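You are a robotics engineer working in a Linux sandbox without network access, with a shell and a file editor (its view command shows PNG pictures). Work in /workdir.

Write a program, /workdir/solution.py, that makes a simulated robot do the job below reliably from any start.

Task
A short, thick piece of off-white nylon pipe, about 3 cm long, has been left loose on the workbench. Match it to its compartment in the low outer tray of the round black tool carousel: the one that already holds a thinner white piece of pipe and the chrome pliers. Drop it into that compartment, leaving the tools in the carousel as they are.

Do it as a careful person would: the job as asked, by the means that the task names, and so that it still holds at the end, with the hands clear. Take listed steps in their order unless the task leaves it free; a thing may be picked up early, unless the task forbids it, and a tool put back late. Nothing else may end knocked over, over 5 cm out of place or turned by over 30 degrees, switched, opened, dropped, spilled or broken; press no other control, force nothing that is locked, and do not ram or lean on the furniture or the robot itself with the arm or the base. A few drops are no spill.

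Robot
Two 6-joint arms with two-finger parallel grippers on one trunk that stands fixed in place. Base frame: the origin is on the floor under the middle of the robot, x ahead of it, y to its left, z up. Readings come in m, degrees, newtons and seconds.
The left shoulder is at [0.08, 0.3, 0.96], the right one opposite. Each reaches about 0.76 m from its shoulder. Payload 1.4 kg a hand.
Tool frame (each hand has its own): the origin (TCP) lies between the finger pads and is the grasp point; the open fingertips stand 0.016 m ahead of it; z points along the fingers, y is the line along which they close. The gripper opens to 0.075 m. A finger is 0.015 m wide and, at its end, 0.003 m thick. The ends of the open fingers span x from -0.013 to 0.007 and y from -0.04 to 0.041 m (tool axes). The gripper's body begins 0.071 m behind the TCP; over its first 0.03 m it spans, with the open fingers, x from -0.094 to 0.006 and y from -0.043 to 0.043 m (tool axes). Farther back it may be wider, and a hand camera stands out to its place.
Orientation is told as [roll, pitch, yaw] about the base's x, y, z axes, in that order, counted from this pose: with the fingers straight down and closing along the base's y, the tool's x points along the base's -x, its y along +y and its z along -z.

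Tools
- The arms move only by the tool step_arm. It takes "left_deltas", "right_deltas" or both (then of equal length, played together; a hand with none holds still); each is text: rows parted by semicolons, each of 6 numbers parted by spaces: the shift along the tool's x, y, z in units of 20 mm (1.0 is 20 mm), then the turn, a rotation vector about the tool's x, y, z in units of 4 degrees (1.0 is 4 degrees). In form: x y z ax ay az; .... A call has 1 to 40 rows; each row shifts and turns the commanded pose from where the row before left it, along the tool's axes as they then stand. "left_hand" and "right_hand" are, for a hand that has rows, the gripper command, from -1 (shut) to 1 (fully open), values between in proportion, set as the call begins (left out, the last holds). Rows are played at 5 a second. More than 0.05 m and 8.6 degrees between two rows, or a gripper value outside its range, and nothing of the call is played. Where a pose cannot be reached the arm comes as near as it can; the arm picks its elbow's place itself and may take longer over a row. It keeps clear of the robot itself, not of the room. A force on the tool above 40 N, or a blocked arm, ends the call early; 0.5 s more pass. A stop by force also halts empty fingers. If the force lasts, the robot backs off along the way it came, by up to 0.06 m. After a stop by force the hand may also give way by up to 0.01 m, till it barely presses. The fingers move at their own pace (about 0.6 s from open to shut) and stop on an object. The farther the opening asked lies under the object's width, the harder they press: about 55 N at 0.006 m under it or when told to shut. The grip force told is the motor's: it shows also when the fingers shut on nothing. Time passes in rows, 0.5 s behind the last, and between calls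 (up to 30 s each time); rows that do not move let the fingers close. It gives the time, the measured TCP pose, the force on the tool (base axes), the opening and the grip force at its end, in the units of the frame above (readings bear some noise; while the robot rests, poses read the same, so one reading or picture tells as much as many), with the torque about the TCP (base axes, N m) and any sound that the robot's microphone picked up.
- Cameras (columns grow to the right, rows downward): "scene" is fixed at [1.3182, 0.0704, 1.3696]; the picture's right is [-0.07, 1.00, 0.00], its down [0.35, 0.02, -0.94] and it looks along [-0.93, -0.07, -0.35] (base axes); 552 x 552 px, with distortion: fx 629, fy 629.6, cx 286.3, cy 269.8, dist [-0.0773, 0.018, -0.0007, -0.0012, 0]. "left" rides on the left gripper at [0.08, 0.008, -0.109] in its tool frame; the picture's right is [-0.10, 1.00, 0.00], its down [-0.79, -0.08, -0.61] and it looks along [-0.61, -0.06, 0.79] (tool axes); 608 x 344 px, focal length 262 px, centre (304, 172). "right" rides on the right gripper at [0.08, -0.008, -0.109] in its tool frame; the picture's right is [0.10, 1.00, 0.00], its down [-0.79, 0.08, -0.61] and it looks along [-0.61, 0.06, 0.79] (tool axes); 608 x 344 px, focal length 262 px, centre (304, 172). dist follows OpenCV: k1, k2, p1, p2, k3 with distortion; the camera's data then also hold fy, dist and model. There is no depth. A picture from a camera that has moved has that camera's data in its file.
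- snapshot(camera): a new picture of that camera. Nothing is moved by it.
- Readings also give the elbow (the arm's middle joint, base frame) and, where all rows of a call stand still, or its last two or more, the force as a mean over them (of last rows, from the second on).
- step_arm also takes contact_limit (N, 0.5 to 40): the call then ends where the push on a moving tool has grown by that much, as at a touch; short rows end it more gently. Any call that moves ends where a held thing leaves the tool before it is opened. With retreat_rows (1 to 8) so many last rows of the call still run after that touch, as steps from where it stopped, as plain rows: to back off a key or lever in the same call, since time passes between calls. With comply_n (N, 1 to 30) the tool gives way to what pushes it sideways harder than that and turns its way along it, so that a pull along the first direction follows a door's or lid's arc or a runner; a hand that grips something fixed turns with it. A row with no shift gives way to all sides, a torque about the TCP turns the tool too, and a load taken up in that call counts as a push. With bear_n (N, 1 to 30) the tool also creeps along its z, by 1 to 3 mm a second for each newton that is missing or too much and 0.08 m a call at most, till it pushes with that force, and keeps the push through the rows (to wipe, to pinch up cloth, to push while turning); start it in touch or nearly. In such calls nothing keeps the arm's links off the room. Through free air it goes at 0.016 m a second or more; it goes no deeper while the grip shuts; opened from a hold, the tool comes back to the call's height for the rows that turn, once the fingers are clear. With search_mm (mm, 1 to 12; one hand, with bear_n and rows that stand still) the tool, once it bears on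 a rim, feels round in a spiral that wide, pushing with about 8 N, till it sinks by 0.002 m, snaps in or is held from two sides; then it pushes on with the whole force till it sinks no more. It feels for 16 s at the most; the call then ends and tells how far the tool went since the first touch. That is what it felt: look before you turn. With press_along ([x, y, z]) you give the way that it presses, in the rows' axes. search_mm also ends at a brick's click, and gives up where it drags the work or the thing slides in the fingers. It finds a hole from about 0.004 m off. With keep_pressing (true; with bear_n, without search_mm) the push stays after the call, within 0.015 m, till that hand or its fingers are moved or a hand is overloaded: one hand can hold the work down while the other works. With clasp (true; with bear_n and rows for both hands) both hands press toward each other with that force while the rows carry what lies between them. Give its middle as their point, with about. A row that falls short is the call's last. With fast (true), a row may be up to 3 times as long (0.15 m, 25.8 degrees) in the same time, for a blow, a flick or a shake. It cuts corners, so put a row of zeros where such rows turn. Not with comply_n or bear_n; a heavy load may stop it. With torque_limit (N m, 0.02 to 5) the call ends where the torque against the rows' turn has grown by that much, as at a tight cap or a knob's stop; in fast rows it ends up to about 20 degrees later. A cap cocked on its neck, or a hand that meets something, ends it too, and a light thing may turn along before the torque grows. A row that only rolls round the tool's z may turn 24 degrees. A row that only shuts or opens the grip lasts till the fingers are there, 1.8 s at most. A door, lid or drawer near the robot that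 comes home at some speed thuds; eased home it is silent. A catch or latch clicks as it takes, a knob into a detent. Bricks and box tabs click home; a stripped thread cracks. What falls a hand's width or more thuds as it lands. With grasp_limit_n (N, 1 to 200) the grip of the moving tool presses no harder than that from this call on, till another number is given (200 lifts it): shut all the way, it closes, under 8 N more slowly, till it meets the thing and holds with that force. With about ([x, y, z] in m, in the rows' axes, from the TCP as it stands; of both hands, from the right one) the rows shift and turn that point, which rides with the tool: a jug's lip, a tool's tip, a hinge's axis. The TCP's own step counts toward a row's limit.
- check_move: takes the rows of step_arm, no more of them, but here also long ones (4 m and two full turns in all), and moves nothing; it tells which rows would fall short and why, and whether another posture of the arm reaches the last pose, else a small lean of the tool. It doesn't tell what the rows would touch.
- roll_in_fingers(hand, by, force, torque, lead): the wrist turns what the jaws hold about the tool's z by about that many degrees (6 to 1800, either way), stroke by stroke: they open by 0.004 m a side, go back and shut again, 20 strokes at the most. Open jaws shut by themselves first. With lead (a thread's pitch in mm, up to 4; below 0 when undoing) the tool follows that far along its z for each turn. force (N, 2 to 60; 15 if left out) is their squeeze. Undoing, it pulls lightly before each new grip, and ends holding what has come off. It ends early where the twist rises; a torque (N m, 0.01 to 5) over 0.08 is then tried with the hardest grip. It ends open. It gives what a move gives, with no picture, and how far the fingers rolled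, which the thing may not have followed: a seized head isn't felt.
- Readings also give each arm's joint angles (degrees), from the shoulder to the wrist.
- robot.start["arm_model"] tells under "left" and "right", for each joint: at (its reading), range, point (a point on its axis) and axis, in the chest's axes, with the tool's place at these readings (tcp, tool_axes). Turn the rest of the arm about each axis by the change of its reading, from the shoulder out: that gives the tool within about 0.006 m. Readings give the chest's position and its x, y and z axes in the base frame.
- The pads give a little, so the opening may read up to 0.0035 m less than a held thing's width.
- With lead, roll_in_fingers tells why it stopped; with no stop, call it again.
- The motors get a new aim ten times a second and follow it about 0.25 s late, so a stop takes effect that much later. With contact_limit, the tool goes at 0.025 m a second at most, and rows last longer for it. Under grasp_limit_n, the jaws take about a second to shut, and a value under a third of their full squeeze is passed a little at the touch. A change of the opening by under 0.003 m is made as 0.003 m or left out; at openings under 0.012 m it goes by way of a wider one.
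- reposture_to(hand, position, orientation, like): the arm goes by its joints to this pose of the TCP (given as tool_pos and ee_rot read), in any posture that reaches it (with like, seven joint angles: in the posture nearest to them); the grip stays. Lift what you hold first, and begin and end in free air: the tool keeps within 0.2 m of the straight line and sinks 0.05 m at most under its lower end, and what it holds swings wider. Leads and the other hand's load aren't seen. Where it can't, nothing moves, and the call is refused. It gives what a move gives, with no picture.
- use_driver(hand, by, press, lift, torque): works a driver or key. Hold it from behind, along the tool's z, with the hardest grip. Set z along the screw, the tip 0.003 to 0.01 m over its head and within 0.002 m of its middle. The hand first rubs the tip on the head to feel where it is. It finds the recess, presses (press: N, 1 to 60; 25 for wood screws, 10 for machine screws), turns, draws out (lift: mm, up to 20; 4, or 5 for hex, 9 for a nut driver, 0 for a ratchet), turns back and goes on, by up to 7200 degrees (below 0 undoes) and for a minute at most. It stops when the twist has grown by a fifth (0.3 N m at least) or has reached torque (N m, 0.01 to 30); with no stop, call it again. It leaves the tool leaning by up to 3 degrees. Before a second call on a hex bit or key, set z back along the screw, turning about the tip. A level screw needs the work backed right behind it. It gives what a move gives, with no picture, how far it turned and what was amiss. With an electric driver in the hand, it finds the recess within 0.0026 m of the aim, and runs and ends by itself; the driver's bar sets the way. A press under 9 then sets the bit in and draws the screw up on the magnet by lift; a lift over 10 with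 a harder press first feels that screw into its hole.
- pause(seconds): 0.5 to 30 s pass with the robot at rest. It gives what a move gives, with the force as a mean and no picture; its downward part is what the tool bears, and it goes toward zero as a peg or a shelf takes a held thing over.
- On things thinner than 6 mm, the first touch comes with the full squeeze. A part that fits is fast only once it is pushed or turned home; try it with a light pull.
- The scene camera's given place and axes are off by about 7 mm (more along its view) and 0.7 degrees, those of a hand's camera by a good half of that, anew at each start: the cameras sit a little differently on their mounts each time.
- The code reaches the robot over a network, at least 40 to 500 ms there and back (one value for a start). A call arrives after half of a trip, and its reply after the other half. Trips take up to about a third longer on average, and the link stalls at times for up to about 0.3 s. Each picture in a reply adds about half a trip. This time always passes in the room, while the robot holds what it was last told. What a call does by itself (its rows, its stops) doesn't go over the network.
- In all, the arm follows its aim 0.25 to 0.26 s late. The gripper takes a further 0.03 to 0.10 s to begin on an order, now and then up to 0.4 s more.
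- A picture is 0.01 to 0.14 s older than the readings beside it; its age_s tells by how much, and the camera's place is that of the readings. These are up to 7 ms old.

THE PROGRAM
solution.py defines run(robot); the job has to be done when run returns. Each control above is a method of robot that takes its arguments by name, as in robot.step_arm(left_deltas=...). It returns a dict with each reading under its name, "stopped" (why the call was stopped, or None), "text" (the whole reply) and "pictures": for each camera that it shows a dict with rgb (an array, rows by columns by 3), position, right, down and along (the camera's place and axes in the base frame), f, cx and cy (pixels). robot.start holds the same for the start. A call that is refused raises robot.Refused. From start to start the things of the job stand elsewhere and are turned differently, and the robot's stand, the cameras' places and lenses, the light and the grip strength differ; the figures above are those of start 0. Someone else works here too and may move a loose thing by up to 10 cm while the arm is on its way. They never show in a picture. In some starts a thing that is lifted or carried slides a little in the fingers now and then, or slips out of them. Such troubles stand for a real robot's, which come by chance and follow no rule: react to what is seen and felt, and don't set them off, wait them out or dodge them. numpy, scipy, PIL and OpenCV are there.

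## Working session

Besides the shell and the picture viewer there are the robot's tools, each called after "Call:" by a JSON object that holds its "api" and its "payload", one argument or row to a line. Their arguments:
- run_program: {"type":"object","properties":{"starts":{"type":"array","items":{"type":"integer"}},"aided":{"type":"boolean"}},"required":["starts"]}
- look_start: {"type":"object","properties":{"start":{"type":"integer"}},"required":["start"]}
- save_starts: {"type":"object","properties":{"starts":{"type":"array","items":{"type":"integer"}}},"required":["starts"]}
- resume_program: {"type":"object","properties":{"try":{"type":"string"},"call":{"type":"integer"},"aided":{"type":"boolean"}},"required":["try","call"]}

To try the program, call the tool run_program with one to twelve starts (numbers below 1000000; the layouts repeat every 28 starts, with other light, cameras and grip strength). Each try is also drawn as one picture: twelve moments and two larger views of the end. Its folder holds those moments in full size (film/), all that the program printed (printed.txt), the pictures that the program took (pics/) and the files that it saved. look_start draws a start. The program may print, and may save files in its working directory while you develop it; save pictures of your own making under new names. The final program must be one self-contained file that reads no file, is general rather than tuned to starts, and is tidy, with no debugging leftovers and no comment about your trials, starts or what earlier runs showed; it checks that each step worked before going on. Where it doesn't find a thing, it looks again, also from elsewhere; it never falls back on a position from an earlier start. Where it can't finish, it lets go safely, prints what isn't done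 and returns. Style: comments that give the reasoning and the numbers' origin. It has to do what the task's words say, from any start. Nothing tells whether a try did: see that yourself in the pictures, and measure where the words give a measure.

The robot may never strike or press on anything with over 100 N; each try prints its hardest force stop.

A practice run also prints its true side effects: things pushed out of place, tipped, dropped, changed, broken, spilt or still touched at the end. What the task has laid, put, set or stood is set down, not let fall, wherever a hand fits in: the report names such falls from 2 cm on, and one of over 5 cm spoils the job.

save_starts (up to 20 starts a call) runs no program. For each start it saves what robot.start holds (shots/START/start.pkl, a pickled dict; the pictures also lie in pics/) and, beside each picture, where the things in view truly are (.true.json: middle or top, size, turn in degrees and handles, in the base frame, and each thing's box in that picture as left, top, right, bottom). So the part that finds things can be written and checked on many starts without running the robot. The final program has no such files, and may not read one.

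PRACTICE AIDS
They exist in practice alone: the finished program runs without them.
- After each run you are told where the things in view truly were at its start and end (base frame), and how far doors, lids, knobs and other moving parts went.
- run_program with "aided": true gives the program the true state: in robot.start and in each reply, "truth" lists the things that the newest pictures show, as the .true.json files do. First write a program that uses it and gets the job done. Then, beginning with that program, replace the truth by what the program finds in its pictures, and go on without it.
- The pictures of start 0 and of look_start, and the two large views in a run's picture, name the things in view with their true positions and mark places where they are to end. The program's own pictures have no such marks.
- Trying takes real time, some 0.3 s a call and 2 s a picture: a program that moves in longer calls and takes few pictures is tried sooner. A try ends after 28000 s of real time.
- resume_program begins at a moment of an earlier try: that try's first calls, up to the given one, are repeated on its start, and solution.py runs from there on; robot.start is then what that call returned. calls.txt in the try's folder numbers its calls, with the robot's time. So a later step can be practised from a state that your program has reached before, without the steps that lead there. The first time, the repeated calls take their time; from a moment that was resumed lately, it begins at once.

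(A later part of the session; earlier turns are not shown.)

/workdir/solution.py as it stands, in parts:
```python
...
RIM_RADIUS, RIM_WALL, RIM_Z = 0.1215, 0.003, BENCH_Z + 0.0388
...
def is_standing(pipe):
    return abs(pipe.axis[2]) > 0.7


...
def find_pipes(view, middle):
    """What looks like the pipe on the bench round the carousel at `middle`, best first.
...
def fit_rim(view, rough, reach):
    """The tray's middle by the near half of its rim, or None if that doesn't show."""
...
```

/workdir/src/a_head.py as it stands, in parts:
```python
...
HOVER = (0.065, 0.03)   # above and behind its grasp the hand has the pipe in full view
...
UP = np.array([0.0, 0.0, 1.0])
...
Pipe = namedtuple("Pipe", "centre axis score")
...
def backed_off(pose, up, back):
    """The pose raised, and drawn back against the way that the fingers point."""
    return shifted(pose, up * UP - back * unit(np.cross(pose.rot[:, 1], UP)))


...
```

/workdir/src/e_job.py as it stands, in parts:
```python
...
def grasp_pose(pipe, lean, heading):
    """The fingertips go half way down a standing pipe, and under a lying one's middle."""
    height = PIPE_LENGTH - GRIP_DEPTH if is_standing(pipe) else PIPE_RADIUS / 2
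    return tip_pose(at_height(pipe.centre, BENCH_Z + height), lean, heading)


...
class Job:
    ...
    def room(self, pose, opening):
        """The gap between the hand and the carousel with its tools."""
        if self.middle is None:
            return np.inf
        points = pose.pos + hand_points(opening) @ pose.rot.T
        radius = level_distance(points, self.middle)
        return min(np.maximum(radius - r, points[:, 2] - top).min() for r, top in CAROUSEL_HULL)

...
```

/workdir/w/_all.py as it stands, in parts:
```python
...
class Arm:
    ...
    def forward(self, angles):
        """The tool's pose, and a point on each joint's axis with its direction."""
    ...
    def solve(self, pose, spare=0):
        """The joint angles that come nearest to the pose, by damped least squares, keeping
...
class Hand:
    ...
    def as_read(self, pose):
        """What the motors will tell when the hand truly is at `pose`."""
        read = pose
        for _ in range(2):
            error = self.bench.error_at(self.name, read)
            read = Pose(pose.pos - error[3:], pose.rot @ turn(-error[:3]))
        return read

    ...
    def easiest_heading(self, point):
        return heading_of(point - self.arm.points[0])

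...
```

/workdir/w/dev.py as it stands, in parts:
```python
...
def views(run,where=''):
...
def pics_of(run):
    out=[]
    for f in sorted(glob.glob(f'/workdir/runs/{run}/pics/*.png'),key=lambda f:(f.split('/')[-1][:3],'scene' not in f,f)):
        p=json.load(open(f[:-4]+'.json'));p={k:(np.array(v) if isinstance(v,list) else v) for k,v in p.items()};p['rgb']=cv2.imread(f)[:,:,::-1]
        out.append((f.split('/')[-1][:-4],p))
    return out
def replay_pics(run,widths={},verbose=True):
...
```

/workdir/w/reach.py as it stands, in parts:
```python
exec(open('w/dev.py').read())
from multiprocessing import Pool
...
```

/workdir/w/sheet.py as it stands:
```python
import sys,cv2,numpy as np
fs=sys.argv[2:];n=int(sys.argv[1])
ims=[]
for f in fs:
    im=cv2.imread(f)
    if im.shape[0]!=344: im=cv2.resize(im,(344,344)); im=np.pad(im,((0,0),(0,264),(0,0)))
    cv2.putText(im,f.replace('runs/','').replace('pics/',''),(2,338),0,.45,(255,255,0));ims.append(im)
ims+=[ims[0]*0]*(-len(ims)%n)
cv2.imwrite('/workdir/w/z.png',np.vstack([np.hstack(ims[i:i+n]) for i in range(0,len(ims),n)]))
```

```bash
cd /workdir && cp solution.py w/clean_v3c.py && cat w/reach.py && cat > w/t314.py <<'EOF'
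exec(open('w/dev.py').read())
mid=np.array([.75,-.05,RIM_Z])
names=[n for n,_ in pics_of('040_start314159')]
for k,(B,v) in enumerate(replay_pics('040_start314159',{int(names[11][:3]):.05},False)):
    if k==9: mid=fit_rim(v,mid,.025);print(mid)
    if k>9: print(v.name,[((p.centre*1000).round()[:2].tolist(),int(is_standing(p)),round(float(p.score),2)) for p in find_pipes(v,mid)[:2] if p.score>.6])
pickle.dump(mid,open('w/mid314.pkl','wb'))
print([np.r_[np.degrees(v.error[:3]),v.error[3:]*1000].round(1) for v in B.views[10:12]])
EOF
python w/t314.py; python w/sheet.py 2 $(ls runs/040_start314159/pics/*.png | sed -n 11,14p)
```

```text
exec(open('w/dev.py').read())
from multiprocessing import Pool
S=pickle.load(open('runs/010_start13/log.pkl','rb'))[0][2]
class R:
    start=S; Refused=RuntimeError
def one(seed):
    rng=np.random.default_rng(seed)
    p,c=truth(seed)
    while True:
        q=p+rng.uniform(.05,.1)*level(rng.uniform(0,360))
        if level_distance(q,c)>.135: break
    job=Job(R());dq={h.name:np.radians(np.r_[0,0,0,rng.normal(0,2.2,3)]) for h in job.hands}
    job.bench.error_at=lambda h,read:job.bench.arms[h].error_slopes(read)@dq[h]
    job.bench.bare_share=lambda pts:1.0
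    log=[];rooms=[];job.search=lambda:iter([[1]])
    for h in job.hands:
        def move(*stops,opening=None,gently=False,h=h):
            for x in sweep([h.pose,*stops],.02):
                rooms.append(job.room(x,h.width))
                if not h.reaches(x,0): log.append('UNREACH '+h.name+' '+'/'.join(f.name for f in __import__('traceback').extract_stack()[-4:-1]));break
            h.read=h.command=h.as_read(stops[-1])
            if opening is not None: h.width=opening
        h.move=move;h.look=lambda:None
        h.creep=lambda pose,*a,h=h,**k:h.move(pose)
        def so(o,h=h): h.width=max(o,.0147)
        h.set_opening=so
    G=globals();st={'p':Pipe(q,UP if seed%3 else level(rng.uniform(0,180)),.9)}
    G['find_pipes']=lambda v,m:[st['p']];G['refit_pipe']=lambda v,p:p;G['fit_rim']=lambda v,m,r:m;G['fit_held']=lambda v,h:h
    try:
        job.survey(25);job.middle=c
        for sw in(40,15):
            hd=heading_of(c)+sw;job.look_at(c-DROP_RADIUS*level(hd),hd)
        job.plan_placing(Compartment(179.5,198,183))
        for k in range(4):
            job.fresh=[1]
            hand,lean=job.pick_up();log.append((hand.name[0],lean))
            if job.can_place(hand,lean): job.deliver(hand);job.clear_hands();break
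            held=hand.held;job.hand_over(hand,lean);ps=hand.pose
            st['p']=Pipe(ps.pos+ps.rot@held.centre,ps.rot@held.axis,.9);job.clear_hands()
        else: log.append('LOOP')
        job.look_at(job.middle + DROP_RADIUS * level(job.bearing),job.bearing + 180)
        for h in job.hands: job.park(h)
    except Failure as f: log.append('FAIL '+str(f))
    return seed,"SL"[seed%3==0],q[:2].round(3),log,c[:2],level_distance(q,c).round(3)
out=Pool(2).map(one,range(int(sys.argv[1])))
for o in out:
    if any(isinstance(x,str) for x in o[3]) or len(o[3])>2: print(*o)
print(len(out),sum(len(o[3])==1 for o in out))
[ 0.748 -0.048  0.889]
022_left [([655.0, 74.0], 1, 0.98), ([655.0, 74.0], 1, 0.98)]
024_left [([735.0, 98.0], 1, 0.83), ([734.0, 99.0], 1, 0.82)]
029_left [([734.0, 99.0], 1, 0.82), ([734.0, 99.0], 1, 0.82)]
033_left [([734.0, 98.0], 1, 0.76)]
034_right [([851.0, -155.0], 0, 0.63)]
038_right [([757.0, -301.0], 0, 0.63)]
043_left [([735.0, 99.0], 1, 0.82), ([759.0, -294.0], 0, 0.73)]
047_right []
051_left [([736.0, 97.0], 1, 0.85), ([736.0, 97.0], 1, 0.85)]
055_right []
056_scene []
[array([-1.3, -0.2, -1.1, -2.5,  1.9,  1.1]), array([-1.3, -0.2, -1. , -2.7,  2.2,  0.8])]
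```

View /workdir/w/z.png

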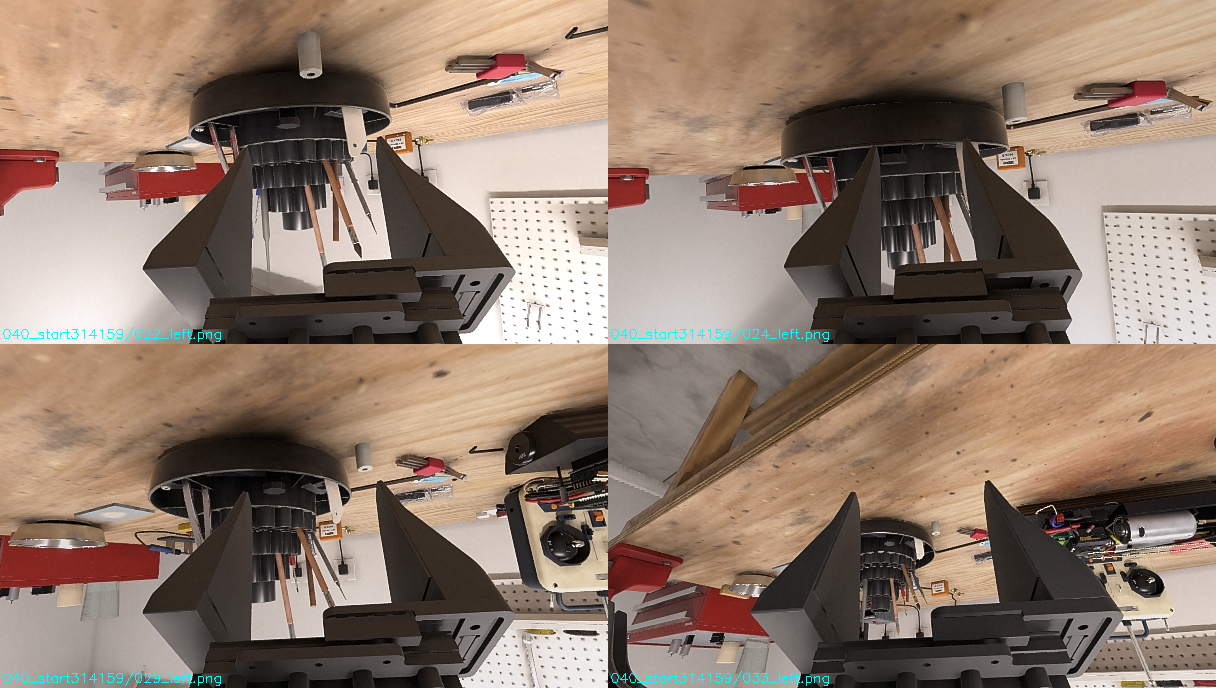

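```bash
cd /workdir && cat > w/t314b.py <<'EOF'
exec(open('w/dev.py').read())
S=pickle.load(open('shots/314159/start.pkl','rb'))
class R: start=S; Refused=RuntimeError
job=Job(R());job.middle=pickle.load(open('w/mid314.pkl','rb'))
job.bench.error_at=lambda h,r:np.r_[np.radians([-1.3,-.2,-1]),-.0027,.0022,.0008]
h=job.hands[0];p=Pipe(np.array([.735,.098,.8635]),UP,.9)
print(np.degrees(h.arm.limits))
def slack(pose):
    r=h.as_read(pose);q=h.arm.solve(r);t,pts,_=h.arm.forward(q)
    u,f,s=np.linalg.norm(pts[[2,3,3]]-pts[[1,2,1]],axis=1)
    return round(1000*(u+f-s-np.linalg.norm(t.pos-r.pos)))
for lean in (50,54):
  for sw in (0,-5,-10,-15,-20,-25):
    g=grasp_pose(p,lean,h.easiest_heading(p.centre)+sw)
    print(lean,sw,'room',[round(1000*job.room(g,o)) for o in (.05,.036,.03)],'slack',slack(g),slack(backed_off(g,*HOVER)),slack(backed_off(g,.03,0)))
EOF
python w/t314b.py
```

```text
[[-148.  -88.    2.  -88.    2. -118.]
 [ 173.  118.  175.   88.  178.  118.]]
50 0 room [-18, -18, -18] slack -19 -8 -26
50 -5 room [-16, -16, -16] slack -20 -9 -27
50 -10 room [-14, -14, -14] slack -22 -11 -29
50 -15 room [-12, -11, -11] slack -25 -16 -32
50 -20 room [-9, -8, -8] slack -30 -21 -37
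50 -25 room [-6, -4, -4] slack -36 -28 -42
54 0 room [-14, -14, -14] slack -4 9 -10
54 -5 room [-11, -11, -11] slack -3 8 -11
54 -10 room [-9, -8, -8] slack -35 5 -13
54 -15 room [-6, -4, -4] slack -10 0 -17
54 -20 room [-3, 0, 0] slack -15 -58 -21
54 -25 room [-1, 3, 4] slack -21 -13 -28
```

```bash
cd /workdir && cmp solution.py runs/040_start9973/solution.py && echo "solution.py is the tested file"; python w/sheet.py 2 $(ls runs/040_start730551/pics/*.png | sed -n '11,12p;$p') $(ls runs/040_start730551/film/*.png | tail -1)
```

```text
solution.py is the tested file
```

View /workdir/w/z.png

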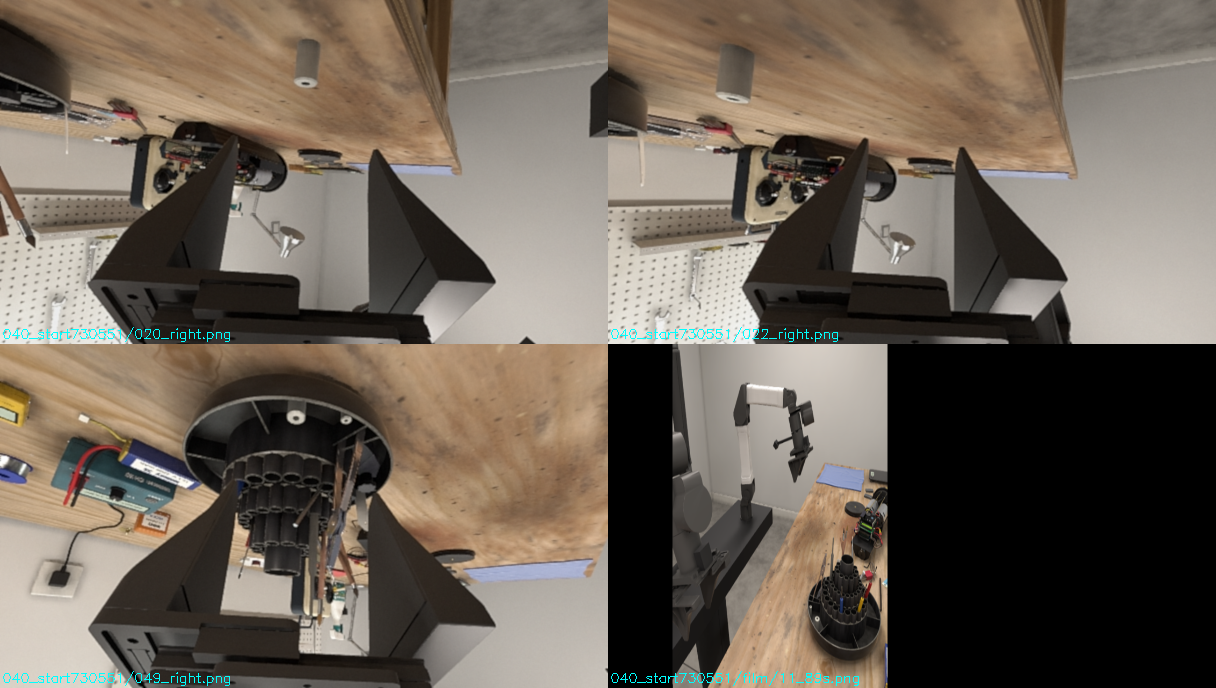

